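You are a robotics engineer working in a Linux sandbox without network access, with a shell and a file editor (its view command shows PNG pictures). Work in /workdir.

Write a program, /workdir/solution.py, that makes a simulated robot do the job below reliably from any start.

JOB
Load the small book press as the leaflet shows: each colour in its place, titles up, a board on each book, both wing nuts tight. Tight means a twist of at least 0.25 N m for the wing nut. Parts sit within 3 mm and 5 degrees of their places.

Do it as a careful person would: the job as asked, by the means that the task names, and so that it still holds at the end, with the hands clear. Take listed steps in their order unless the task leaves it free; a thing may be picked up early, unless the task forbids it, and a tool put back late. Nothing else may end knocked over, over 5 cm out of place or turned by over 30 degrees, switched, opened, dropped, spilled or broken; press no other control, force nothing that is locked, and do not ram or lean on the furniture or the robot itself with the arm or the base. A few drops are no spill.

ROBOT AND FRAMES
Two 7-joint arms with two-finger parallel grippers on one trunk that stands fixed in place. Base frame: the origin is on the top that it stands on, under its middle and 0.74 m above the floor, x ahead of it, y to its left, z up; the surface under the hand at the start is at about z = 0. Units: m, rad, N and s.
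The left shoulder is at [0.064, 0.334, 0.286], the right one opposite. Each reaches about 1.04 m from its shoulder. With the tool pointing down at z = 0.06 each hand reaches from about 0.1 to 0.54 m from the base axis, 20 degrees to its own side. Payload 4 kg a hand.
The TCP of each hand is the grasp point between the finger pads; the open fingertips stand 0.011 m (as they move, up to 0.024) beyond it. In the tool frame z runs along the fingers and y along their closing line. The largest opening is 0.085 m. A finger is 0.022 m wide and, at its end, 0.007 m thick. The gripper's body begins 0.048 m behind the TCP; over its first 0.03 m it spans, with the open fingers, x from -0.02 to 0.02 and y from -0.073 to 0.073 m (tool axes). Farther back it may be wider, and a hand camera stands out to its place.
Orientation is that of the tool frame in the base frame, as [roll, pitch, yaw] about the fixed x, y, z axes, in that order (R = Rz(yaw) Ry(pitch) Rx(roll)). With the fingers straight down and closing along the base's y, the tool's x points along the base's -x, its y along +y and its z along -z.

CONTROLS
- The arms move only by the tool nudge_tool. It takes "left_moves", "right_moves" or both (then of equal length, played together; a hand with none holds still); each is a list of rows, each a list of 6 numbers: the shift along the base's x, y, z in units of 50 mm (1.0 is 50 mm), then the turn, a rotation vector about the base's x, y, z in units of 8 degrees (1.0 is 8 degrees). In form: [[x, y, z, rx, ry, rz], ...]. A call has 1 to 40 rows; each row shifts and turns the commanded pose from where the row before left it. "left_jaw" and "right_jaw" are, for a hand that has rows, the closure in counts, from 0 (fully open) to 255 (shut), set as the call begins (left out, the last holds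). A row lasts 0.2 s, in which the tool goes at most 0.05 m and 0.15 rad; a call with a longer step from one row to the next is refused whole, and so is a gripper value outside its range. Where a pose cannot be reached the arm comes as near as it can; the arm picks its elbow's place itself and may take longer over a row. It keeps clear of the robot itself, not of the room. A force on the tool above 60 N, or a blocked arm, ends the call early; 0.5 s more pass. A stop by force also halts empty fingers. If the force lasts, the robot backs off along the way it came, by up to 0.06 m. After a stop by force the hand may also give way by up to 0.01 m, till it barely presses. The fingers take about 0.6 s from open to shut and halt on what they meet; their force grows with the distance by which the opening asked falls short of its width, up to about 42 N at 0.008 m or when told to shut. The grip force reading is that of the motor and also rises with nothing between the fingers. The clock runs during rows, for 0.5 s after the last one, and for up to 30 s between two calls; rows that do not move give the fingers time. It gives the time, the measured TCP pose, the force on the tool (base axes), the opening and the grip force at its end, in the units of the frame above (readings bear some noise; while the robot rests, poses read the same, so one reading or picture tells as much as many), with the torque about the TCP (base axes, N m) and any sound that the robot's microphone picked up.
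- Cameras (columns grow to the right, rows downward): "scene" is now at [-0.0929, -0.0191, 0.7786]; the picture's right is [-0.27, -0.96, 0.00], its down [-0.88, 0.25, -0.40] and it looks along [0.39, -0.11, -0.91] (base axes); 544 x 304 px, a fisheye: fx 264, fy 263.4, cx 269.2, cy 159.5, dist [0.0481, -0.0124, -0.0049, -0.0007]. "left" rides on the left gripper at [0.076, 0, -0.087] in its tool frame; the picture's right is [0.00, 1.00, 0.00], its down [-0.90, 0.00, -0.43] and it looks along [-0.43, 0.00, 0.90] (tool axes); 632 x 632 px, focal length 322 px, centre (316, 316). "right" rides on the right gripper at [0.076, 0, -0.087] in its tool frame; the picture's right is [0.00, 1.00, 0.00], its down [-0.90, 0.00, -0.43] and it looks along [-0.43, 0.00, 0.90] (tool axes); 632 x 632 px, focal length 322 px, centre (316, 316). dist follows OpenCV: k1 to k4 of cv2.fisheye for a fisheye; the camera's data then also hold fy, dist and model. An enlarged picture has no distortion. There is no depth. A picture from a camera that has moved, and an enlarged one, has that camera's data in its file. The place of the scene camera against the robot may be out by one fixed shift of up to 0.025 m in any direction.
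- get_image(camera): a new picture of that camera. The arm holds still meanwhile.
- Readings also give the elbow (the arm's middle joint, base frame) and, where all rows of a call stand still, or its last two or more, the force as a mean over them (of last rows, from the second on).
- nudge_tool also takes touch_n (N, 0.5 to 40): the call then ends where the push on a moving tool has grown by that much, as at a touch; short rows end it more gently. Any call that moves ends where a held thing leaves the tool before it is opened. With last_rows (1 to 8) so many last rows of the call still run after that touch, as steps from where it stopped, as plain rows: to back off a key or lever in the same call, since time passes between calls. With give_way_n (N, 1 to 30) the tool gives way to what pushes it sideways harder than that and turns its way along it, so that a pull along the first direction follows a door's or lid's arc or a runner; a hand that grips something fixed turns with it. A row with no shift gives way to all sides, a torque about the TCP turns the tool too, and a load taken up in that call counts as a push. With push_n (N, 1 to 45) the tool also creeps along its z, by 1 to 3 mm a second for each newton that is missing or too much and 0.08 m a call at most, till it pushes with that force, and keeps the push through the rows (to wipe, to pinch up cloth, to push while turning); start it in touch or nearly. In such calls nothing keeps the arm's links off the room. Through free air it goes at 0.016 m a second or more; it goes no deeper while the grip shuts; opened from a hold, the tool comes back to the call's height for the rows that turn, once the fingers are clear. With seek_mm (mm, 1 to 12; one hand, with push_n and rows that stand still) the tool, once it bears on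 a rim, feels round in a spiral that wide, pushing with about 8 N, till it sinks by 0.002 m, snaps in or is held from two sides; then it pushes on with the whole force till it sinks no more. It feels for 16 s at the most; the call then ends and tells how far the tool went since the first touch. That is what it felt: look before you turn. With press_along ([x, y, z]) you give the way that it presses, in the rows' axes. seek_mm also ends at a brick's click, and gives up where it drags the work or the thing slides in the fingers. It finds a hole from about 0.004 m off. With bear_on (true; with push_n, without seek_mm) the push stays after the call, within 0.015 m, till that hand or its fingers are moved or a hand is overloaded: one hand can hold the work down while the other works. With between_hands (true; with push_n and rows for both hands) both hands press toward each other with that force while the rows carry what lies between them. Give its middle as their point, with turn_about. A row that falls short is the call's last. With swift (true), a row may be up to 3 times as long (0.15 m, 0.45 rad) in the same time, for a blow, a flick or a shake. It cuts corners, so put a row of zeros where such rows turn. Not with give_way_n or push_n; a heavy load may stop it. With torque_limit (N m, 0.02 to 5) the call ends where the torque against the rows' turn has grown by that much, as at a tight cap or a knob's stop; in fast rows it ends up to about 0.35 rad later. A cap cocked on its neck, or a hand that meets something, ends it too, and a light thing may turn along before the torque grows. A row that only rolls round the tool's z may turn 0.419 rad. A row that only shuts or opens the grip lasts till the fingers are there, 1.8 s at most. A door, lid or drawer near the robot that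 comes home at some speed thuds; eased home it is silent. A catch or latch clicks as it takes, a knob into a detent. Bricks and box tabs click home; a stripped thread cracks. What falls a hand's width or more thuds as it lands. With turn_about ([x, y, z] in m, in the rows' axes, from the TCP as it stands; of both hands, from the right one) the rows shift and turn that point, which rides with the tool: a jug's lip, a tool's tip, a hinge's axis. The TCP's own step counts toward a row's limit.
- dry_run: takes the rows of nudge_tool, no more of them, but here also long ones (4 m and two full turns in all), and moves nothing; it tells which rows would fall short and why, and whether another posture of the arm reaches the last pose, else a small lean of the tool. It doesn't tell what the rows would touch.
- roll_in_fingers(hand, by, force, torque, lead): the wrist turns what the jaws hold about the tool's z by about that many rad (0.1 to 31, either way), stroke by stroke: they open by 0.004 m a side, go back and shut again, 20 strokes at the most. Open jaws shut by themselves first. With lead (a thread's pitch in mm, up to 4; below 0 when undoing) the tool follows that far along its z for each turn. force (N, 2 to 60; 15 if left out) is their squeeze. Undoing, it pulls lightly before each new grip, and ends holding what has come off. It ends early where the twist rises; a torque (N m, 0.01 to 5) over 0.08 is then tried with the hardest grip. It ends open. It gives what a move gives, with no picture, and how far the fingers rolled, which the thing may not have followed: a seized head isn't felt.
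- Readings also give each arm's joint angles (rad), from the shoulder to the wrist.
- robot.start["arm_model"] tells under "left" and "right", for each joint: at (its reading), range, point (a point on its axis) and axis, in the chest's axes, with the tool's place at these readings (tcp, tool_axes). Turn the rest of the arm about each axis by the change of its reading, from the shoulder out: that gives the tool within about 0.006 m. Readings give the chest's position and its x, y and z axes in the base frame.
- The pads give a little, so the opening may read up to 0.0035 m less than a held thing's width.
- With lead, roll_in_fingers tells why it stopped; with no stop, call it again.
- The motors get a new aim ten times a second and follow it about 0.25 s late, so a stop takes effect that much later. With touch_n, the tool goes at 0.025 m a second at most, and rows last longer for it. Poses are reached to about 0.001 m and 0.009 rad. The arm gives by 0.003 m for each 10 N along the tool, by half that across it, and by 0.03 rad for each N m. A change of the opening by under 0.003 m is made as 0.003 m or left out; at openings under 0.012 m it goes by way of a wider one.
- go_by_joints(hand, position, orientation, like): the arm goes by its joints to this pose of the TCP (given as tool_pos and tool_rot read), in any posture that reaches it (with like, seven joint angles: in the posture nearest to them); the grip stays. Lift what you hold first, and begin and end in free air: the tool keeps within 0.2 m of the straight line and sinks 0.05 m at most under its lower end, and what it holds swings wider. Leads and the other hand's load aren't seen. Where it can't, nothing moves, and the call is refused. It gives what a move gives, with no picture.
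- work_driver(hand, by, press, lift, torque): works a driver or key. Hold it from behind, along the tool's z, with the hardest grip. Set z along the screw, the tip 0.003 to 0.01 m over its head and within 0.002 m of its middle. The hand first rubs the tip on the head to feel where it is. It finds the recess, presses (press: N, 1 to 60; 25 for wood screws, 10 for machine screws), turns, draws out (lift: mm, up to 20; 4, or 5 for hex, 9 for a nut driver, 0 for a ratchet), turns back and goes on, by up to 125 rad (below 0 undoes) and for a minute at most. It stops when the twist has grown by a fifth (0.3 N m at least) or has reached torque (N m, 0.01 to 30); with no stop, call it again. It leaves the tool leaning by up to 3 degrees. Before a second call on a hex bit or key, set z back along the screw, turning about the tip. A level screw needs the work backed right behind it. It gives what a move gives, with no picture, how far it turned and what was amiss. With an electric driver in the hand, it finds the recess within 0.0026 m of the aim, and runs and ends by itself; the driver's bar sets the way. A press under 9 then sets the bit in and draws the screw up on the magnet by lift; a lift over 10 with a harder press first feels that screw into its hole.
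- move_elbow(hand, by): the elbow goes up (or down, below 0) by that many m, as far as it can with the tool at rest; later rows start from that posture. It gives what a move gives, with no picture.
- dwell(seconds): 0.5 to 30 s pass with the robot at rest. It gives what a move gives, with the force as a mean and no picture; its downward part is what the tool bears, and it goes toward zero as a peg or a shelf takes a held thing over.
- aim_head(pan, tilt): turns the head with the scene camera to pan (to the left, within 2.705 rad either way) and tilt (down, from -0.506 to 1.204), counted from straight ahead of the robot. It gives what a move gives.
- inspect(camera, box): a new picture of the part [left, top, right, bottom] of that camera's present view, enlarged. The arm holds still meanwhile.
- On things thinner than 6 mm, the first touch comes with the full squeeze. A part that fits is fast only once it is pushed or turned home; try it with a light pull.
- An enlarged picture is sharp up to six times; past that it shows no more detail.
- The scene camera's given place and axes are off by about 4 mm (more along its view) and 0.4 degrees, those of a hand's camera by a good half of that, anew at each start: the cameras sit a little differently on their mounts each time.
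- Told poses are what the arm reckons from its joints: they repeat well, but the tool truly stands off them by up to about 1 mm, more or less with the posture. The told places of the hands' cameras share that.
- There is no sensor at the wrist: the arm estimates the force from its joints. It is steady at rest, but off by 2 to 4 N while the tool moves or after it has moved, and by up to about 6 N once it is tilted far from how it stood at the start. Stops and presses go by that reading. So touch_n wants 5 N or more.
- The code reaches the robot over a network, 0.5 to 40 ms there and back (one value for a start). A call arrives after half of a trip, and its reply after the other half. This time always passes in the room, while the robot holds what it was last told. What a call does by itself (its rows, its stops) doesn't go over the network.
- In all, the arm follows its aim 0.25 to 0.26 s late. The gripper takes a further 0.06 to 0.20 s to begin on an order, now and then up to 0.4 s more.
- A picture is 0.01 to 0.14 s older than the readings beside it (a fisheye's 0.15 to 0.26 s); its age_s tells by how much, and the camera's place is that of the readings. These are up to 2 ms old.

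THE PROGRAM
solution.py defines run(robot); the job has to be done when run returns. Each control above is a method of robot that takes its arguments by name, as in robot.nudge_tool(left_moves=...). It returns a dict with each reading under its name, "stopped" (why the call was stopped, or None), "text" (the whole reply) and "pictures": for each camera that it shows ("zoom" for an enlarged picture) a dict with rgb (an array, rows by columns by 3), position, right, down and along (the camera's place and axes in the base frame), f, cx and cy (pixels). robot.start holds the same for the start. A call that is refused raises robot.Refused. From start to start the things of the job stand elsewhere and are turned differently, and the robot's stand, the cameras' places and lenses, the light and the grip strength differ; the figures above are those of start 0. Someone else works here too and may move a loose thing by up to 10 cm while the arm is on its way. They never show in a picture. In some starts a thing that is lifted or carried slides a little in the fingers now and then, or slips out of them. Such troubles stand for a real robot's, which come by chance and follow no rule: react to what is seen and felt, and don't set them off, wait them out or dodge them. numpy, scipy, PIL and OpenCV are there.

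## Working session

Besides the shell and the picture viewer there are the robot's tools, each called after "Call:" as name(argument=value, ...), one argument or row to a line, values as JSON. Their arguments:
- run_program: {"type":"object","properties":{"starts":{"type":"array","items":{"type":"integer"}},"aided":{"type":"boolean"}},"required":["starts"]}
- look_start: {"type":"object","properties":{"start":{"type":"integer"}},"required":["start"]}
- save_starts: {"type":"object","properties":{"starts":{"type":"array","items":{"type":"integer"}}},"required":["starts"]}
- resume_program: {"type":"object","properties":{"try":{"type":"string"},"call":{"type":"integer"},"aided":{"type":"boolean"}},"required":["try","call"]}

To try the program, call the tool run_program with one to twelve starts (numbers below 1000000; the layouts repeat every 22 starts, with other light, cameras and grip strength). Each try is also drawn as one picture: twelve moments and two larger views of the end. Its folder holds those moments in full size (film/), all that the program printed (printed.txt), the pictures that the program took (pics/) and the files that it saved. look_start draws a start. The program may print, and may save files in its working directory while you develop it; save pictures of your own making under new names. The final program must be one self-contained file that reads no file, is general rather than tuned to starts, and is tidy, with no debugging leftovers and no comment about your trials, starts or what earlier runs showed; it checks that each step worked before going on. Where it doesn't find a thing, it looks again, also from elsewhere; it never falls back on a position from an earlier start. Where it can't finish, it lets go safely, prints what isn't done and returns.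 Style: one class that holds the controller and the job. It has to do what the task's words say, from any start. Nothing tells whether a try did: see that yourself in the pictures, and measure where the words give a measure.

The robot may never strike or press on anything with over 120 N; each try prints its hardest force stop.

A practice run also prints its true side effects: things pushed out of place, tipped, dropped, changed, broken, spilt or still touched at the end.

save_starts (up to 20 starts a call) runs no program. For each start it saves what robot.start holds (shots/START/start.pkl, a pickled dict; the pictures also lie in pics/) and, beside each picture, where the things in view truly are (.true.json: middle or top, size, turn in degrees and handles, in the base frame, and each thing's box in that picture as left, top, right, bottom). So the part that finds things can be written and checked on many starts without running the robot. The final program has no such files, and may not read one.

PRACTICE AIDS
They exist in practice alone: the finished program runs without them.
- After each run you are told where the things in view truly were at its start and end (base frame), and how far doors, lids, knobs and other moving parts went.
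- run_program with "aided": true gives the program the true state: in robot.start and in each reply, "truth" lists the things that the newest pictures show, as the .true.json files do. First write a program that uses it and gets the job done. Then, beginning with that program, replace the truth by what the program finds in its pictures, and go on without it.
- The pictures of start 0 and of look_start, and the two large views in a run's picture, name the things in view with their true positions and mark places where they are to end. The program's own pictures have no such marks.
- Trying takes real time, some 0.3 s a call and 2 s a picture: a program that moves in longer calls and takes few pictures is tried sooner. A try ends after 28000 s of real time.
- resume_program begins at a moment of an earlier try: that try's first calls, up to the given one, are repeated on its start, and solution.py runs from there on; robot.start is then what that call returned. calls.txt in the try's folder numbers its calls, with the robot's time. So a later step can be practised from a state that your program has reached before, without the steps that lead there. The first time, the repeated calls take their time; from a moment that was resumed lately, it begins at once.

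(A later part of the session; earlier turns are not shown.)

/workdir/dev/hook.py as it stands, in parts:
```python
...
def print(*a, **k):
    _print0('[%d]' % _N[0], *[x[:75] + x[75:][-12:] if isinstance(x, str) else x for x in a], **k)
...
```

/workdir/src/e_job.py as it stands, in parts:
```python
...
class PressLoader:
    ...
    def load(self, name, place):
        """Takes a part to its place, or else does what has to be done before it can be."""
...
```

Call:
run_program(
  starts=[77,78,79,80,81,82,89],
)

```text
start 77: the program ran to its end; ended at 1433 s after 769 calls; force stops 0; side effects: none; picture: runs/052_start77/film.png
truly, at the start (base frame, m): small book press middle [0.339, -0.132, 0.066], turned 28.0 degrees; miniature book middle [0.349, 0.156, 0.011], turned -87.0 degrees; pressing board middle [0.253, -0.31, 0.009], turned -95.0 degrees; miniature book middle [0.25, 0.237, 0.011], turned -92.0 degrees; pressing board middle [0.249, -0.392, 0.009], turned -92.0 degrees; miniature book middle [0.252, 0.073, 0.011], turned -88.0 degrees; pressing board middle [0.245, -0.474, 0.009], turned -90.0 degrees; miniature book middle [0.35, 0.074, 0.011], turned -87.0 degrees; pressing board middle [0.351, -0.315, 0.009], turned -95.0 degrees; miniature book middle [0.251, 0.155, 0.011], turned -92.0 degrees; pressing board middle [0.347, -0.396, 0.009], turned -92.0 degrees; miniature book middle [0.348, 0.238, 0.011], turned -88.0 degrees; pressing board middle [0.343, -0.478, 0.009], turned -90.0 degrees; press beam middle [0.43, -0.4, 0.013], turned -93.0 degrees; steel collar middle [0.429, 0.182, 0.009], turned -89.0 degrees; steel collar middle [0.429, 0.132, 0.009], turned -89.0 degrees
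truly, at the end (base frame, m): small book press middle [0.339, -0.131, 0.066], turned 28.0 degrees; miniature book middle [0.302, -0.151, 0.029], turned 28.0 degrees; pressing board middle [0.376, -0.112, 0.086], turned 28.0 degrees; pressing board middle [0.301, -0.153, 0.04], turned 28.0 degrees; miniature book middle [0.302, -0.151, 0.052], turned 28.0 degrees; pressing board middle [0.302, -0.152, 0.086], turned 28.0 degrees; miniature book middle [0.301, -0.151, 0.074], turned 28.0 degrees; pressing board middle [0.301, -0.151, 0.063], turned 28.0 degrees; miniature book middle [0.375, -0.112, 0.075], turned 28.0 degrees; pressing board middle [0.375, -0.113, 0.063], turned 28.0 degrees; press beam middle [0.339, -0.132, 0.099], turned 28.0 degrees; steel collar middle [0.43, -0.085, 0.113], turned -122.0 degrees; steel collar middle [0.249, -0.179, 0.112], turned -121.0 degrees; wing nut middle [0.249, -0.179, 0.129], turned -3.0 degrees; wing nut middle [0.429, -0.084, 0.13], turned 26.0 degrees; book tray middle [0.334, 0.156, 0.005], turned -89.0 degrees
[42] survey 4s 17 least merit 0.74
[178] Setback: the right hand did not get to its aim (stopped in row 5 (right hanasured one).
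[190] hunt board [ 0.365 -0.395] 8s [([0.379, -0.395, 0.014], 15, 0.88)]
[274] Setback: the left hand was stopped on its way down.
[286] hunt black [ 0.376 -0.111] 31s [([0.369, -0.114, 0.067], 0, 0.89)]
[653]   stopped: in row 6 (left hand): the torque grew by the amount asked; the ced pose is n
[668]   stopped: in row 7 (left hand): the torque grew by the amount asked; the ced pose is n
[769] The press is loaded and both wing nuts are tight.
Jl14 | Jl168 | pur -1.3,0.5/0.4/1.00 | Jr394 | col 0.0,-0.5/0.0/0.73 | col -0.6,-0.6/0.0/0.76 | g3.3@117 | g2.6@118 | g0.7@97 | g0.2@63 | g-0.8@178 | T0.82 | g0.2@29 | T0.46 | g-0.7@178 | T0.82 | boa -0.7,-1.1/1.0/1.00 | boa -0.2,0.5/0.3/1.00 | Jl769 least confirms [(0.81, 'bla', 266), (0.82, 'boa', 108), (0.82, 'boa', 173), (0.82, 'boa', 225)]
calls 769 cpu 97

start 78: the program ran to its end; ended at 1312 s after 728 calls; force stops 0; side effects: none; picture: runs/052_start78/film.png
truly, at the start (base frame, m): small book press middle [0.322, -0.137, 0.066], turned -144.0 degrees; miniature book middle [0.352, 0.161, 0.011], turned -89.0 degrees; pressing board middle [0.272, -0.328, 0.009], turned -92.0 degrees; miniature book middle [0.256, 0.245, 0.011], turned -94.0 degrees; pressing board middle [0.272, -0.41, 0.009], turned -89.0 degrees; miniature book middle [0.253, 0.081, 0.011], turned -90.0 degrees; pressing board middle [0.272, -0.492, 0.009], turned -87.0 degrees; miniature book middle [0.351, 0.079, 0.011], turned -89.0 degrees; pressing board middle [0.37, -0.328, 0.009], turned -92.0 degrees; miniature book middle [0.254, 0.163, 0.011], turned -94.0 degrees; pressing board middle [0.37, -0.41, 0.009], turned -89.0 degrees; miniature book middle [0.354, 0.243, 0.011], turned -90.0 degrees; pressing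 board middle [0.37, -0.492, 0.009], turned -87.0 degrees; press beam middle [0.453, -0.41, 0.013], turned -90.0 degrees; steel collar middle [0.433, 0.184, 0.009], turned -91.0 degrees; steel collar middle [0.432, 0.134, 0.009], turned -91.0 degrees
truly, at the end (base frame, m): small book press middle [0.322, -0.137, 0.066], turned -144.0 degrees; miniature book middle [0.356, -0.113, 0.029], turned -144.0 degrees; pressing board middle [0.286, -0.161, 0.04], turned 36.0 degrees; pressing board middle [0.287, -0.162, 0.063], turned 36.0 degrees; miniature book middle [0.355, -0.113, 0.052], turned -144.0 degrees; pressing board middle [0.354, -0.112, 0.086], turned 36.0 degrees; miniature book middle [0.288, -0.162, 0.052], turned -144.0 degrees; pressing board middle [0.356, -0.112, 0.063], turned -144.0 degrees; miniature book middle [0.355, -0.113, 0.075], turned -145.0 degrees; pressing board middle [0.354, -0.112, 0.04], turned 36.0 degrees; miniature book middle [0.288, -0.163, 0.075], turned -144.0 degrees; pressing board middle [0.287, -0.161, 0.086], turned 36.0 degrees; press beam middle [0.321, -0.137, 0.1], turned 36.0 degrees; steel collar middle [0.238, -0.197, 0.113], turned -146.0 degrees; steel collar middle [0.404, -0.078, 0.113], turned -116.0 degrees; wing nut middle [0.404, -0.077, 0.13], turned 174.0 degrees
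[42] survey 4s 17 least merit 0.77
[113] Setback: the board is not where it was seen.
[125] hunt board [ 0.387 -0.492] 8s [([0.361, -0.4, 0.004], 1, 0.92)]
[618]   stopped: in row 8 (left hand): the torque grew by the amount asked; the ced pose is n
[628]   stopped: in row 18 (left hand): the torque grew by the amount asked; the ded pose is 
[728] The press is loaded and both wing nuts are tight.
Jl14 | boa 0.3,-1.5/0.0/1.00 | boa 0.7,-1.6/0.0/0.95 | boa 0.8,-1.4/0.2/0.89 | boa 0.3,-1.5/0.3/1.00 | Jr163 | Jr248 | bla -0.4,1.3/0.1/0.98 | g3.3@123 | g2.7@122 | g0.6@85 | g-0.0@35 | g-0.3@176 | T0.70 | g-0.7@69 | T0.54 | g-0.2@176 | T0.67 | boa 0.1,-0.6/0.0/1.00 | boa -1.6,-0.7/0.4/1.00 | Jl728 least confirms [(0.08, 'boa', 113), (0.18, 'boa', 113), (0.18, 'boa', 113), (0.82, 'boa', 90)]
calls 728 cpu 63

start 79: the program ran to its end; ended at 1407 s after 801 calls; force stops 0; side effects: none; picture: runs/052_start79/film.png
truly, at the start (base frame, m): small book press middle [0.375, -0.134, 0.066], turned -86.0 degrees; miniature book middle [0.356, 0.157, 0.011], turned -86.0 degrees; pressing board middle [0.26, -0.333, 0.009], turned -96.0 degrees; miniature book middle [0.255, 0.235, 0.011], turned -91.0 degrees; pressing board middle [0.255, -0.415, 0.009], turned -93.0 degrees; miniature book middle [0.261, 0.071, 0.011], turned -87.0 degrees; pressing board middle [0.249, -0.497, 0.009], turned -91.0 degrees; miniature book middle [0.359, 0.075, 0.011], turned -86.0 degrees; pressing board middle [0.358, -0.34, 0.009], turned -96.0 degrees; miniature book middle [0.258, 0.153, 0.011], turned -91.0 degrees; pressing board middle [0.353, -0.421, 0.009], turned -93.0 degrees; miniature book middle [0.353, 0.239, 0.011], turned -87.0 degrees;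 pressing board middle [0.347, -0.503, 0.009], turned -91.0 degrees; press beam middle [0.435, -0.427, 0.013], turned -94.0 degrees; steel collar middle [0.435, 0.184, 0.009], turned -88.0 degrees; steel collar middle [0.437, 0.134, 0.009], turned -88.0 degrees
truly, at the end (base frame, m): small book press middle [0.372, -0.135, 0.066], turned -85.0 degrees; miniature book middle [0.368, -0.093, 0.029], turned -86.0 degrees; pressing board middle [0.368, -0.094, 0.063], turned -85.0 degrees; miniature book middle [0.375, -0.178, 0.029], turned -85.0 degrees; pressing board middle [0.376, -0.178, 0.086], turned -85.0 degrees; miniature book middle [0.367, -0.093, 0.052], turned -85.0 degrees; pressing board middle [0.368, -0.094, 0.086], turned -85.0 degrees; miniature book middle [0.377, -0.177, 0.052], turned -85.0 degrees; pressing board middle [0.368, -0.094, 0.04], turned -85.0 degrees; miniature book middle [0.369, -0.093, 0.075], turned -85.0 degrees; pressing board middle [0.376, -0.178, 0.063], turned -85.0 degrees; miniature book middle [0.375, -0.177, 0.075], turned -85.0 degrees; pressing board middle [0.377, -0.178, 0.04], turned -86.0 degrees; press beam middle [0.372, -0.135, 0.099], turned 95.0 degrees; steel collar middle [0.362, -0.034, 0.113], turned -113.0 degrees; steel collar middle [0.381, -0.236, 0.113], turned -105.0 degrees
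[44] survey 4s 17 least merit 0.78
[218] Setback: the purple is not where it was seen.
[230] hunt purple [0.277 0.153] 17s [([0.265, 0.067, 0.004], 1, 0.86)]
[347] Setback: the beam did not come down to its place.
[348] Setback: the right hand did not get to its aim (stopped in row 4 (right hanasured one).
[360] hunt beam [ 0.376 -0.135] 8s [([0.371, -0.135, 0.091], 1, 0.83)]
[673]   stopped: in row 14 (right hand): the torque grew by the amount asked; thended pose is
[686]   stopped: in row 6 (right hand): the torque grew by the amount asked; the ded pose is 
[801] The press is loaded and both wing nuts are tight.
Jr5 | Jl15 | Jr25 | col 0.8,0.0/0.0/0.79 | col -0.5,0.7/0.0/0.70 | Jl588 | g3.2@113 | g2.8@109 | g0.9@120 | g-0.1@5 | g-0.7@25 | T0.56 | g-0.1@165 | T0.82 | g-0.8@5 | T0.95 | boa -0.9,0.2/0.1/1.00 | boa 1.0,0.7/0.2/0.99 | Jr801 least confirms [(0.17, 'pur', 218), (0.21, 'pur', 218), (0.28, 'pur', 218), (0.81, 'bea', 375)]
calls 801 cpu 60

start 80: the program ran to its end; ended at 1270 s after 734 calls; force stops 0; side effects: none; picture: runs/052_start80/film.png
truly, at the start (base frame, m): small book press middle [0.311, -0.128, 0.066], turned -30.0 degrees; miniature book middle [0.361, 0.161, 0.011], turned -91.0 degrees; pressing board middle [0.261, -0.322, 0.009], turned -97.0 degrees; miniature book middle [0.267, 0.247, 0.011], turned -96.0 degrees; pressing board middle [0.254, -0.404, 0.009], turned -94.0 degrees; miniature book middle [0.26, 0.084, 0.011], turned -92.0 degrees; pressing board middle [0.247, -0.486, 0.009], turned -92.0 degrees; miniature book middle [0.357, 0.079, 0.011], turned -91.0 degrees; pressing board middle [0.358, -0.33, 0.009], turned -97.0 degrees; miniature book middle [0.263, 0.166, 0.011], turned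 -96.0 degrees; pressing board middle [0.351, -0.412, 0.009], turned -94.0 degrees; miniature book middle [0.365, 0.243, 0.011], turned -92.0 degrees; pressing board middle [0.345, -0.494, 0.009], turned -92.0 degrees; press beam middle [0.434, -0.419, 0.013], turned -95.0 degrees; steel collar middle [0.442, 0.183, 0.009], turned -93.0 degrees; steel collar middle [0.44, 0.133, 0.009], turned -93.0 degrees
truly, at the end (base frame, m): small book press middle [0.311, -0.128, 0.066], turned -30.0 degrees; miniature book middle [0.274, -0.107, 0.029], turned -30.0 degrees; pressing board middle [0.348, -0.15, 0.086], turned -30.0 degrees; miniature book middle [0.347, -0.149, 0.029], turned -29.0 degrees; pressing board middle [0.348, -0.149, 0.063], turned -30.0 degrees; miniature book middle [0.274, -0.108, 0.052], turned -30.0 degrees; pressing board middle [0.275, -0.108, 0.063], turned -30.0 degrees; miniature book middle [0.347, -0.149, 0.052], turned -30.0 degrees; pressing board middle [0.274, -0.108, 0.04], turned -30.0 degrees; miniature book middle [0.274, -0.108, 0.075], turned -29.0 degrees; pressing board middle [0.347, -0.15, 0.04], turned -30.0 degrees; miniature book middle [0.347, -0.149, 0.075], turned -30.0 degrees; pressing board middle [0.274, -0.108, 0.086], turned -30.0 degrees; press beam middle [0.311, -0.128, 0.099], turned -30.0 degrees; steel collar middle [0.399, -0.178, 0.113], turned -122.0 degrees; wing nut middle [0.222, -0.078, 0.129], turned 18.0 degrees
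[42] survey 4s 17 least merit 0.74
[111] Setback: the board is not where it was seen.
[123] hunt board [ 0.281 -0.324] 8s [([0.354, -0.33, 0.004], 0, 1.0)]
[621]   stopped: in row 16 (right hand): the torque grew by the amount asked; thended pose is
[633]   stopped: in row 6 (right hand): the torque grew by the amount asked; the ded pose is 
[734] The press is loaded and both wing nuts are tight.
Jl14 | col 0.1,0.5/0.0/0.66 | Jl535 | g3.2@146 | g2.6@149 | g0.8@132 | Jr625 | g-0.4@97 | g-0.9@18 | T1.24 | g0.0@74 | T0.82 | g-0.9@18 | T0.87 | boa -0.3,-0.9/0.2/1.00 | boa 1.2,-0.9/0.1/1.00 least confirms [(0.02, 'boa', 111), (0.16, 'boa', 111), (0.23, 'boa', 111), (0.79, 'nut', 419)]
calls 734 cpu 40

start 81: the program ran to its end; ended at 1251 s after 709 calls; force stops 0; side effects: none; picture: runs/052_start81/film.png
truly, at the start (base frame, m): small book press middle [0.329, -0.069, 0.066], turned 25.0 degrees; miniature book middle [0.351, 0.202, 0.011], turned -88.0 degrees; pressing board middle [0.26, -0.281, 0.009], turned -95.0 degrees; miniature book middle [0.254, 0.284, 0.011], turned -93.0 degrees; pressing board middle [0.256, -0.363, 0.009], turned -92.0 degrees; miniature book middle [0.253, 0.12, 0.011], turned -89.0 degrees; pressing board middle [0.252, -0.445, 0.009], turned -90.0 degrees; miniature book middle [0.351, 0.12, 0.011], turned -88.0 degrees; pressing board middle [0.358, -0.286, 0.009], turned -95.0 degrees; miniature book middle [0.253, 0.202, 0.011], turned -93.0 degrees; pressing board middle [0.354, -0.368, 0.009], turned -92.0 degrees; miniature book middle [0.352, 0.284, 0.011], turned -89.0 degrees; pressing board middle [0.35, -0.45, 0.009], turned -90.0 degrees; press beam middle [0.437, -0.372, 0.013],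 turned -93.0 degrees; steel collar middle [0.432, 0.226, 0.009], turned -90.0 degrees; steel collar middle [0.431, 0.176, 0.009], turned -90.0 degrees
truly, at the end (base frame, m): small book press middle [0.329, -0.069, 0.066], turned 25.0 degrees; miniature book middle [0.292, -0.088, 0.029], turned 25.0 degrees; pressing board middle [0.292, -0.087, 0.086], turned 25.0 degrees; miniature book middle [0.369, -0.052, 0.029], turned 25.0 degrees; pressing board middle [0.368, -0.051, 0.04], turned 25.0 degrees; miniature book middle [0.292, -0.087, 0.052], turned 25.0 degrees; pressing board middle [0.368, -0.051, 0.086], turned 25.0 degrees; miniature book middle [0.368, -0.051, 0.052], turned 25.0 degrees; pressing board middle [0.293, -0.087, 0.063], turned 25.0 degrees; miniature book middle [0.292, -0.086, 0.075], turned 25.0 degrees; pressing board middle [0.292, -0.088, 0.04], turned 25.0 degrees; miniature book middle [0.368, -0.052, 0.075], turned 25.0 degrees; pressing board middle [0.368, -0.051, 0.063], turned 25.0 degrees; press beam middle [0.33, -0.069, 0.1], turned 25.0 degrees; steel collar middle [0.238, -0.112, 0.113], turned -126.0 degrees; steel collar middle [0.423, -0.026, 0.113], turned -96.0 degrees
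[42] survey 5s 17 least merit 0.82
[590]   stopped: in row 10 (left hand): the torque grew by the amount asked; the ded pose is 
[602]   stopped: in row 17 (left hand): the torque grew by the amount asked; the ded pose is 
[709] The press is loaded and both wing nuts are tight.
Jl14 | blu 0.7,-1.1/0.1/0.96 | Jl84 | Jr210 | col 0.4,-0.5/0.0/0.70 | g3.3@117 | g2.6@111 | g0.6@96 | g0.1@46 | g0.6@136 | T0.82 | g-0.5@83 | T0.67 | g-0.0@136 | T1.18 | boa 0.5,-0.5/0.0/1.00 | boa 0.9,-0.5/0.1/1.00 | Jl709 least confirms [(0.81, 'bla', 237), (0.82, 'boa', 89), (0.82, 'boa', 111), (0.82, 'boa', 173)]
calls 709 cpu 44

start 82: the program ran to its end; ended at 1228 s after 711 calls; force stops 0; side effects: none; picture: runs/052_start82/film.png
truly, at the start (base frame, m): small book press middle [0.372, -0.116, 0.066], turned -85.0 degrees; miniature book middle [0.37, 0.17, 0.011], turned -88.0 degrees; pressing board middle [0.255, -0.332, 0.009], turned -93.0 degrees; miniature book middle [0.272, 0.252, 0.011], turned -93.0 degrees; pressing board middle [0.253, -0.414, 0.009], turned -90.0 degrees; miniature book middle [0.272, 0.088, 0.011], turned -89.0 degrees; pressing board middle [0.251, -0.496, 0.009], turned -88.0 degrees; miniature book middle [0.37, 0.088, 0.011], turned -88.0 degrees; pressing board middle [0.353, -0.334, 0.009], turned -93.0 degrees; miniature book middle [0.272, 0.17, 0.011], turned -93.0 degrees; pressing board middle [0.351, -0.416, 0.009], turned -90.0 degrees; miniature book middle [0.37, 0.252, 0.011], turned -89.0 degrees; pressing board middle [0.349, -0.498, 0.009], turned -88.0 degrees; press beam middle [0.434, -0.418, 0.013], turned -91.0 degrees; steel collar middle [0.45, 0.195, 0.009], turned -90.0 degrees; steel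 collar middle [0.45, 0.145, 0.009], turned -90.0 degrees
truly, at the end (base frame, m): small book press middle [0.372, -0.116, 0.066], turned -85.0 degrees; miniature book middle [0.368, -0.073, 0.029], turned -85.0 degrees; pressing board middle [0.369, -0.074, 0.086], turned -85.0 degrees; miniature book middle [0.376, -0.158, 0.029], turned -85.0 degrees; pressing board middle [0.376, -0.158, 0.086], turned -85.0 degrees; miniature book middle [0.369, -0.073, 0.052], turned -85.0 degrees; pressing board middle [0.377, -0.158, 0.063], turned -85.0 degrees; miniature book middle [0.375, -0.157, 0.052], turned -85.0 degrees; pressing board middle [0.369, -0.074, 0.04], turned -84.0 degrees; miniature book middle [0.369, -0.073, 0.075], turned -84.0 degrees; pressing board middle [0.376, -0.158, 0.04], turned -85.0 degrees; miniature book middle [0.377, -0.157, 0.075], turned -85.0 degrees; pressing board middle [0.369, -0.074, 0.063], turned -85.0 degrees; press beam middle [0.371, -0.116, 0.1], turned 95.0 degrees; steel collar middle [0.38, -0.217, 0.113], turned -115.0 degrees; wing nut middle [0.362, -0.014, 0.13], turned 133.0 degrees
[42] survey 4s 17 least merit 0.69
[594]   stopped: in row 4 (right hand): the torque grew by the amount asked; the ded pose is 
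[711] The press is loaded and both wing nuts are tight.
Jl14 | col -0.3,-0.7/0.0/0.67 | Jl507 | g3.2@96 | g2.7@95 | g0.7@88 | g-0.7@173 | g-0.1@134 | T1.01 | g-0.7@32 | T0.63 | g-0.2@133 | T0.74 | boa 0.2,1.1/0.4/1.00 | boa 1.1,0.2/0.3/1.00 | Jr711 least confirms [(0.81, 'nut', 393), (0.82, 'boa', 174), (0.82, 'boa', 194), (0.82, 'boa', 258)]
calls 711 cpu 31

start 89: the program ran to its end; ended at 1308 s after 767 calls; force stops 0; side effects: none; picture: runs/052_start89/film.png
truly, at the start (base frame, m): small book press middle [0.328, -0.129, 0.066], turned -129.0 degrees; miniature book middle [0.37, 0.17, 0.011], turned -88.0 degrees; pressing board middle [0.272, -0.328, 0.009], turned -92.0 degrees; miniature book middle [0.272, 0.252, 0.011], turned -93.0 degrees; pressing board middle [0.272, -0.41, 0.009], turned -89.0 degrees; miniature book middle [0.272, 0.088, 0.011], turned -89.0 degrees; pressing board middle [0.272, -0.492, 0.009], turned -87.0 degrees; miniature book middle [0.37, 0.088, 0.011], turned -88.0 degrees; pressing board middle [0.37, -0.328, 0.009], turned -92.0 degrees; miniature book middle [0.272, 0.17, 0.011], turned -93.0 degrees; pressing board middle [0.37, -0.41, 0.009], turned -89.0 degrees; miniature book middle [0.37, 0.252, 0.011], turned -89.0 degrees; pressing board middle [0.37, -0.492, 0.009], turned -87.0 degrees; press beam middle [0.453, -0.41, 0.013], turned -90.0 degrees; steel collar middle [0.45, 0.195, 0.009], turned -90.0 degrees; steel collar middle [0.45, 0.145, 0.009], turned -90.0 degrees
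truly, at the end (base frame, m): small book press middle [0.328, -0.129, 0.066], turned -129.0 degrees; miniature book middle [0.354, -0.096, 0.029], turned -129.0 degrees; pressing board middle [0.302, -0.163, 0.04], turned -129.0 degrees; miniature book middle [0.302, -0.162, 0.029], turned -129.0 degrees; pressing board middle [0.354, -0.097, 0.063], turned -129.0 degrees; miniature book middle [0.355, -0.097, 0.052], turned -129.0 degrees; pressing board middle [0.355, -0.097, 0.086], turned -130.0 degrees; miniature book middle [0.302, -0.162, 0.052], turned -129.0 degrees; pressing board middle [0.302, -0.162, 0.086], turned -129.0 degrees; miniature book middle [0.355, -0.097, 0.075], turned -129.0 degrees; pressing board middle [0.355, -0.097, 0.04], turned -129.0 degrees; miniature book middle [0.302, -0.162, 0.075], turned -129.0 degrees; pressing board middle [0.302, -0.162, 0.063], turned -130.0 degrees; press beam middle [0.328, -0.129, 0.1], turned 51.0 degrees; steel collar middle [0.393, -0.05, 0.113], turned -99.0 degrees; steel collar middle [0.264, -0.209, 0.113], turned -129.0 degrees
[45] survey 4s 17 least merit 0.71
[269] Setback: the board is not where it was seen.
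[281] hunt board [ 0.389 -0.328] 8s [([0.292, -0.372, 0.003], 0, 0.96)]
[631]   stopped: in row 7 (left hand): the torque grew by the amount asked; the ced pose is n
[644]   stopped: in row 7 (left hand): the torque grew by the amount asked; the ced pose is n
[767] The press is loaded and both wing nuts are tight.
Jl17 | Jr216 | Jr368 | col -0.6,0.5/0.0/0.76 | col 1.3,0.3/0.0/0.78 | g3.3@142 | g2.7@142 | g0.7@126 | g-0.1@43 | g-0.2@0 | T0.68 | g-0.3@7 | T0.50 | g-0.3@179 | T0.92 | boa 2.0,1.2/0.6/1.00 | boa 1.0,0.4/0.3/1.00 | Jl767 least confirms [(0.32, 'boa', 269), (0.35, 'boa', 269), (0.38, 'boa', 269), (0.82, 'boa', 177)]
calls 767 cpu 50
```

```bash
cd /workdir && ls runs/052_start79 | head -20; ls dev; sed -n 338,352p runs/052_start79/calls.txt; python - <<'E'
import pickle,numpy as np
L=pickle.load(open('runs/052_start79/log.pkl','rb'))
for n,name,a,r in L['log']:
    if 338<=n<=350 and isinstance(r,dict):
        print(n,name,{k:(len(v) if isinstance(v,list) else v) for k,v in a.items()},np.round(r.get('right_tool_pos',[0]),4),r.get('right_contact_force'),r.get('right_grip_width'),(r.get('stopped') or '')[:150])
E
```

```text
calls.txt
film
film.png
log.pkl
pics
printed.txt
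solution.py
al0.pkl
al1.pkl
base.py
chaos.py
collect.py
conf.pkl
conf.py
conv.py
dims.py
dset.py
ed.py
ex0.pkl
ex1.pkl
ex_board.pkl
exp.py
exp1.py
exp2.py
exp3.py
gaps.py
hook.py
inhand.pkl
j.py
m.png
m1.png
m2.png
m3.png
m4.png
m5.png
meas.py
mends.pkl
mkres.py
mkres2.py
mkset.py
mont.py
nw0.pkl
nw1.pkl
o.txt
off.py
pics.py
rep.py
replay.py
round.py
rv.py
scenes0.png
scenes1.png
set.pkl
stage.py
t1.py
t10.py
t11.py
t12.py
t13.py
t14.py
t15.py
t16.py
t17.py
t18.py
t19.py
t2.py
t20.py
t21.py
t22.py
t3.py
t30.py
t31.py
t32.py
t4.py
t40.py
t41.py
t42.py
t43.py
t44.py
t45.py
t46.py
t47.py
t48.py
t49.py
t5.py
t50.py
t51.py
t52.py
t6.py
t7.py
t8.py
t9.py
tl.py
tq.py
x1.py
x2.py
x3.py
x4.py
xbase.py
338 609.6 s inspect
339 610.8 s nudge_tool
340 611.7 s nudge_tool
341 612.6 s nudge_tool
342 613.5 s nudge_tool
343 614.5 s nudge_tool
344 615.4 s nudge_tool
345 617.9 s nudge_tool
346 619.7 s nudge_tool
347 621.3 s nudge_tool
348 622.3 s nudge_tool
349 623.8 s nudge_tool
350 624.7 s nudge_tool
351 631.6 s nudge_tool
352 631.7 s inspect
338 inspect {'camera': 'right', 'box': 4} [0] None None 
339 nudge_tool {'right_moves': 3} [ 0.3749 -0.1347  0.1664] [1.6, 0.8, -0.5] 0.0341 
340 nudge_tool {'right_moves': 2} [ 0.3767 -0.1349  0.1609] [0.7, 0.6, 0.7] 0.0341 
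341 nudge_tool {'right_moves': 2} [ 0.3762 -0.1341  0.1614] [1.3, 1.1, 0.4] 0.0341 
342 nudge_tool {'right_moves': 2} [ 0.376  -0.1345  0.1617] [0.9, 1.7, -0.1] 0.0341 
343 nudge_tool {'right_moves': 2} [ 0.3759 -0.1344  0.1613] [1.9, 1.0, 0.1] 0.0341 
344 nudge_tool {'right_moves': 2} [ 0.3767 -0.1355  0.1616] [0.3, 1.3, -0.1] 0.0341 
345 nudge_tool {'right_moves': 10, 'touch_n': 7} [ 0.3756 -0.1346  0.1535] [1.4, 1.0, 2.4] 0.0341 
346 nudge_tool {'right_moves': 12, 'touch_n': 10} [ 0.3757 -0.1336  0.1435] [1.2, 1.2, 1.2] 0.0341 stopped in row 6 (right hand): the force on the tool changed by as much as was asked; the commanded pose now lies on the row's line, as far along as t
347 nudge_tool {'right_moves': 30, 'touch_n': 7} [ 0.3757 -0.1336  0.1435] [1.0, 1.0, 2.2] 0.0341 stopped in row 5 (right hand): the force on the tool changed by as much as was asked; the commanded pose now lies on the row's line, as far along as t
348 nudge_tool {'right_moves': 32} [ 0.3759 -0.1357  0.1896] [0.1, 0.2, 0.3] 0.0244 stopped in row 4 (right hand): the held thing left the tool; the commanded pose is now the measured one
349 nudge_tool {'right_moves': 3, 'right_jaw': 123} [ 0.3758 -0.1358  0.1897] [0.2, 0.1, 0.4] 0.0445 
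350 nudge_tool {'right_moves': 2} [ 0.3754 -0.1355  0.2   ] [-0.2, -0.4, -0.7] 0.0445 
```

Call:
run_program(
  starts=[83,84,85,86,87,88,90,91,92,93,94,95],
)

```text
start 83: the program ran to its end; ended at 1303 s after 728 calls; force stops 0; side effects: none; picture: runs/053_start83/film.png
truly, at the start (base frame, m): small book press middle [0.353, -0.144, 0.066], turned -173.0 degrees; miniature book middle [0.35, 0.163, 0.011], turned -87.0 degrees; pressing board middle [0.258, -0.328, 0.009], turned -92.0 degrees; miniature book middle [0.251, 0.243, 0.011], turned -92.0 degrees; pressing board middle [0.259, -0.41, 0.009], turned -89.0 degrees; miniature book middle [0.253, 0.079, 0.011], turned -88.0 degrees; pressing board middle [0.259, -0.492, 0.009], turned -87.0 degrees; miniature book middle [0.351, 0.081, 0.011], turned -87.0 degrees; pressing board middle [0.356, -0.328, 0.009], turned -92.0 degrees; miniature book middle [0.252, 0.161, 0.011], turned -92.0 degrees; pressing board middle [0.357, -0.41, 0.009], turned -89.0 degrees; miniature book middle [0.349, 0.245, 0.011], turned -88.0 degrees; pressing board middle [0.357, -0.492, 0.009], turned -87.0 degrees; press beam middle [0.44, -0.41, 0.013], turned -90.0 degrees; steel collar middle [0.43, 0.189, 0.009], turned -89.0 degrees; steel collar middle [0.43, 0.139, 0.009], turned -89.0 degrees
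truly, at the end (base frame, m): small book press middle [0.353, -0.144, 0.066], turned -173.0 degrees; miniature book middle [0.395, -0.139, 0.029], turned -172.0 degrees; pressing board middle [0.312, -0.15, 0.063], turned 7.0 degrees; pressing board middle [0.396, -0.139, 0.086], turned 7.0 degrees; miniature book middle [0.396, -0.139, 0.052], turned -173.0 degrees; pressing board middle [0.311, -0.149, 0.086], turned 8.0 degrees; miniature book middle [0.312, -0.15, 0.052], turned -173.0 degrees; pressing board middle [0.311, -0.15, 0.04], turned 8.0 degrees; miniature book middle [0.396, -0.139, 0.075], turned -173.0 degrees; pressing board middle [0.395, -0.139, 0.04], turned 8.0 degrees; miniature book middle [0.313, -0.149, 0.075], turned -173.0 degrees; pressing board middle [0.395, -0.138, 0.063], turned 7.0 degrees; press beam middle [0.353, -0.144, 0.1], turned 7.0 degrees; steel collar middle [0.252, -0.156, 0.113], turned -142.0 degrees; steel collar middle [0.454, -0.132, 0.113], turned -112.0 degrees; wing nut middle [0.252, -0.157, 0.129], turned -130.0 degrees
[42] survey 4s 17 least merit 0.82
[611]   stopped: in row 17 (right hand): the torque grew by the amount asked; thended pose is
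[626]   stopped: in row 12 (right hand): the torque grew by the amount asked; thended pose is
[728] The press is loaded and both wing nuts are tight.
Jl14 | blu -1.6,0.6/0.2/0.94 | blu -1.6,0.5/0.2/0.96 | pur -1.3,0.1/0.2/0.97 | bla -1.3,0.4/0.1/1.00 | col 0.2,0.4/0.0/0.80 | Jl530 | g3.3@103 | g2.7@113 | Jr595 | g0.7@89 | g0.2@37 | Jr630 | g-0.1@154 | T0.62 | g-0.3@50 | T1.09 | g-0.1@153 | T0.84 | boa -1.0,-0.1/0.2/0.99 | boa -0.1,0.0/0.8/0.90 least confirms [(0.82, 'boa', 116), (0.82, 'boa', 200), (0.82, 'boa', 220), (0.82, 'boa', 282)]
calls 728 cpu 45

start 84: the program ran to its end; ended at 1273 s after 739 calls; force stops 0; side effects: none; picture: runs/053_start84/film.png
truly, at the start (base frame, m): small book press middle [0.326, -0.156, 0.066], turned -164.0 degrees; miniature book middle [0.36, 0.155, 0.011], turned -89.0 degrees; pressing board middle [0.256, -0.329, 0.009], turned -89.0 degrees; miniature book middle [0.263, 0.238, 0.011], turned -94.0 degrees; pressing board middle [0.261, -0.411, 0.009], turned -86.0 degrees; miniature book middle [0.261, 0.074, 0.011], turned -90.0 degrees; pressing board middle [0.266, -0.493, 0.009], turned -84.0 degrees; miniature book middle [0.359, 0.073, 0.011], turned -89.0 degrees; pressing board middle [0.354, -0.323, 0.009], turned -89.0 degrees; miniature book middle [0.262, 0.156, 0.011], turned -94.0 degrees; pressing board middle [0.359, -0.405, 0.009], turned -86.0 degrees; miniature book middle [0.361, 0.237, 0.011], turned -90.0 degrees; pressing board middle [0.364, -0.487, 0.009], turned -84.0 degrees; press beam middle [0.441, -0.4, 0.013], turned -87.0 degrees; steel collar middle [0.44, 0.18, 0.009], turned -91.0 degrees; steel collar middle [0.44, 0.13, 0.009], turned -91.0 degrees
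truly, at the end (base frame, m): small book press middle [0.326, -0.156, 0.066], turned -165.0 degrees; miniature book middle [0.367, -0.146, 0.029], turned -164.0 degrees; pressing board middle [0.286, -0.167, 0.086], turned 16.0 degrees; miniature book middle [0.287, -0.167, 0.029], turned -165.0 degrees; pressing board middle [0.367, -0.145, 0.063], turned 16.0 degrees; miniature book middle [0.367, -0.145, 0.052], turned -165.0 degrees; pressing board middle [0.286, -0.168, 0.063], turned 16.0 degrees; miniature book middle [0.285, -0.168, 0.052], turned -165.0 degrees; pressing board middle [0.367, -0.144, 0.086], turned 16.0 degrees; miniature book middle [0.367, -0.146, 0.075], turned -164.0 degrees; pressing board middle [0.367, -0.145, 0.04], turned 16.0 degrees; miniature book middle [0.286, -0.168, 0.075], turned -165.0 degrees; pressing board middle [0.287, -0.167, 0.04], turned 16.0 degrees; press beam middle [0.327, -0.157, 0.1], turned 15.0 degrees; steel collar middle [0.228, -0.184, 0.113], turned -135.0 degrees; steel collar middle [0.425, -0.13, 0.113], turned -105.0 degrees
[55] survey 4s 16 least merit 0.81
[292] survey 0s 6 least merit 0.81
[399] Setback: the nut is not where it was seen.
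[411] hunt nut [0.439 0.069] 7s [([0.389, 0.106, 0.004], 1, 0.94)]
[633]   stopped: in row 5 (left hand): the torque grew by the amount asked; the ced pose is n
[643]   stopped: in row 5 (left hand): the torque grew by the amount asked; the ced pose is n
[739] The press is loaded and both wing nuts are tight.
Jr23 | boa -1.4,-0.0/0.4/1.00 | boa -1.0,-0.9/0.1/1.00 | col 0.1,0.5/0.0/0.80 | col -0.1,0.1/0.0/0.80 | g3.3@103 | g2.8@106 | g0.5@73 | g-0.5@179 | g-0.9@32 | T0.87 | g-0.8@172 | T0.62 | g-0.7@32 | T0.80 | boa -0.9,-0.3/0.3/1.00 | boa 0.0,-0.1/0.3/1.00 | Jl739 least confirms [(0.0, 'nut', 399), (0.0, 'nut', 399), (0.0, 'nut', 399), (0.82, 'boa', 123)]
calls 739 cpu 38

start 85: the program ran to its end; ended at 1272 s after 716 calls; force stops 0; side effects: none; picture: runs/053_start85/film.png
truly, at the start (base frame, m): small book press middle [0.352, -0.144, 0.066], turned 177.0 degrees; miniature book middle [0.354, 0.151, 0.011], turned -86.0 degrees; pressing board middle [0.264, -0.324, 0.009], turned -98.0 degrees; miniature book middle [0.252, 0.229, 0.011], turned -91.0 degrees; pressing board middle [0.255, -0.406, 0.009], turned -95.0 degrees; miniature book middle [0.259, 0.065, 0.011], turned -87.0 degrees; pressing board middle [0.246, -0.487, 0.009], turned -93.0 degrees; miniature book middle [0.357, 0.069, 0.011], turned -86.0 degrees; pressing board middle [0.361, -0.335, 0.009], turned -98.0 degrees; miniature book middle [0.256, 0.147, 0.011], turned -91.0 degrees; pressing board middle [0.352, -0.416, 0.009], turned -95.0 degrees; miniature book middle [0.35, 0.233, 0.011], turned -87.0 degrees; pressing board middle [0.343, -0.498, 0.009], turned -93.0 degrees; press beam middle [0.435, -0.425, 0.013], turned -96.0 degrees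; steel collar middle [0.433, 0.179, 0.009], turned -88.0 degrees; steel collar middle [0.435, 0.129, 0.009], turned -88.0 degrees
truly, at the end (base frame, m): small book press middle [0.352, -0.143, 0.066], turned 177.0 degrees; miniature book middle [0.395, -0.144, 0.029], turned 177.0 degrees; pressing board middle [0.31, -0.142, 0.063], turned -3.0 degrees; pressing board middle [0.394, -0.146, 0.086], turned -3.0 degrees; miniature book middle [0.395, -0.146, 0.052], turned 177.0 degrees; pressing board middle [0.31, -0.141, 0.086], turned -3.0 degrees; miniature book middle [0.31, -0.14, 0.052], turned 177.0 degrees; pressing board middle [0.395, -0.144, 0.04], turned -3.0 degrees; miniature book middle [0.395, -0.145, 0.075], turned 177.0 degrees; pressing board middle [0.31, -0.14, 0.04], turned -3.0 degrees; miniature book middle [0.311, -0.14, 0.075], turned 177.0 degrees; pressing board middle [0.394, -0.145, 0.063], turned -3.0 degrees; press beam middle [0.352, -0.142, 0.1], turned -3.0 degrees; steel collar middle [0.251, -0.138, 0.113], turned -121.0 degrees; wing nut middle [0.454, -0.149, 0.13], turned 83.0 degrees; wing nut middle [0.25, -0.138, 0.13], turned -102.0 degrees
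[43] survey 4s 17 least merit 0.82
[594]   stopped: in row 7 (right hand): the torque grew by the amount asked; the ded pose is 
[610]   stopped: in row 11 (right hand): the torque grew by the amount asked; thended pose is
[716] The press is loaded and both wing nuts are tight.
Jl14 | Jr24 | boa -0.9,-1.1/0.3/1.00 | boa -0.1,-1.5/0.2/1.00 | gre -2.0,-0.1/0.1/0.97 | gre -1.5,-0.3/0.2/0.99 | Jl257 | col 0.2,0.7/0.0/0.71 | col -0.9,0.5/0.0/0.73 | Jl509 | g3.2@93 | g2.6@101 | Jr571 | g0.7@100 | g0.2@63 | Jr614 | g-0.3@84 | T0.74 | g-0.3@78 | T0.70 | g-0.7@84 | T0.73 | boa -0.7,-0.1/0.5/1.00 | boa -0.4,-0.1/0.1/1.00 least confirms [(0.82, 'boa', 89), (0.82, 'boa', 109), (0.82, 'boa', 179), (0.82, 'boa', 282)]
calls 716 cpu 47

start 86: the program ran to its end; ended at 1325 s after 757 calls; force stops 0; side effects: none; picture: runs/053_start86/film.png
truly, at the start (base frame, m): small book press middle [0.299, -0.121, 0.066], turned -155.0 degrees; miniature book middle [0.37, 0.17, 0.011], turned -88.0 degrees; pressing board middle [0.266, -0.304, 0.009], turned -95.0 degrees; miniature book middle [0.272, 0.252, 0.011], turned -93.0 degrees; pressing board middle [0.261, -0.385, 0.009], turned -92.0 degrees; miniature book middle [0.272, 0.088, 0.011], turned -89.0 degrees; pressing board middle [0.257, -0.467, 0.009], turned -90.0 degrees; miniature book middle [0.37, 0.088, 0.011], turned -88.0 degrees; pressing board middle [0.363, -0.308, 0.009], turned -95.0 degrees; miniature book middle [0.272, 0.17, 0.011], turned -93.0 degrees; pressing board middle [0.359, -0.39, 0.009], turned -92.0 degrees; miniature book middle [0.37, 0.252, 0.011], turned -89.0 degrees; pressing board middle [0.355, -0.472, 0.009], turned -90.0 degrees; press beam middle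 [0.442, -0.395, 0.013], turned -93.0 degrees; steel collar middle [0.45, 0.195, 0.009], turned -90.0 degrees; steel collar middle [0.45, 0.145, 0.009], turned -90.0 degrees
truly, at the end (base frame, m): small book press middle [0.299, -0.121, 0.066], turned -155.0 degrees; miniature book middle [0.338, -0.103, 0.029], turned -155.0 degrees; pressing board middle [0.261, -0.139, 0.063], turned 25.0 degrees; pressing board middle [0.26, -0.139, 0.086], turned 25.0 degrees; miniature book middle [0.338, -0.103, 0.052], turned -155.0 degrees; pressing board middle [0.338, -0.104, 0.086], turned 25.0 degrees; miniature book middle [0.262, -0.139, 0.052], turned -155.0 degrees; pressing board middle [0.337, -0.104, 0.04], turned 25.0 degrees; miniature book middle [0.338, -0.104, 0.075], turned -155.0 degrees; pressing board middle [0.337, -0.104, 0.063], turned 25.0 degrees; miniature book middle [0.262, -0.139, 0.075], turned -155.0 degrees; pressing board middle [0.261, -0.14, 0.04], turned 25.0 degrees; press beam middle [0.299, -0.121, 0.1], turned 25.0 degrees; steel collar middle [0.207, -0.165, 0.113], turned -126.0 degrees; steel collar middle [0.392, -0.079, 0.113], turned -126.0 degrees; wing nut middle [0.392, -0.078, 0.129], turned 82.0 degrees
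[52] survey 5s 17 least merit 0.53
[248] Setback: the black is not where it was seen.
[260] hunt black [0.389 0.252] 17s [([0.314, 0.215, 0.004], 0, 0.89)]
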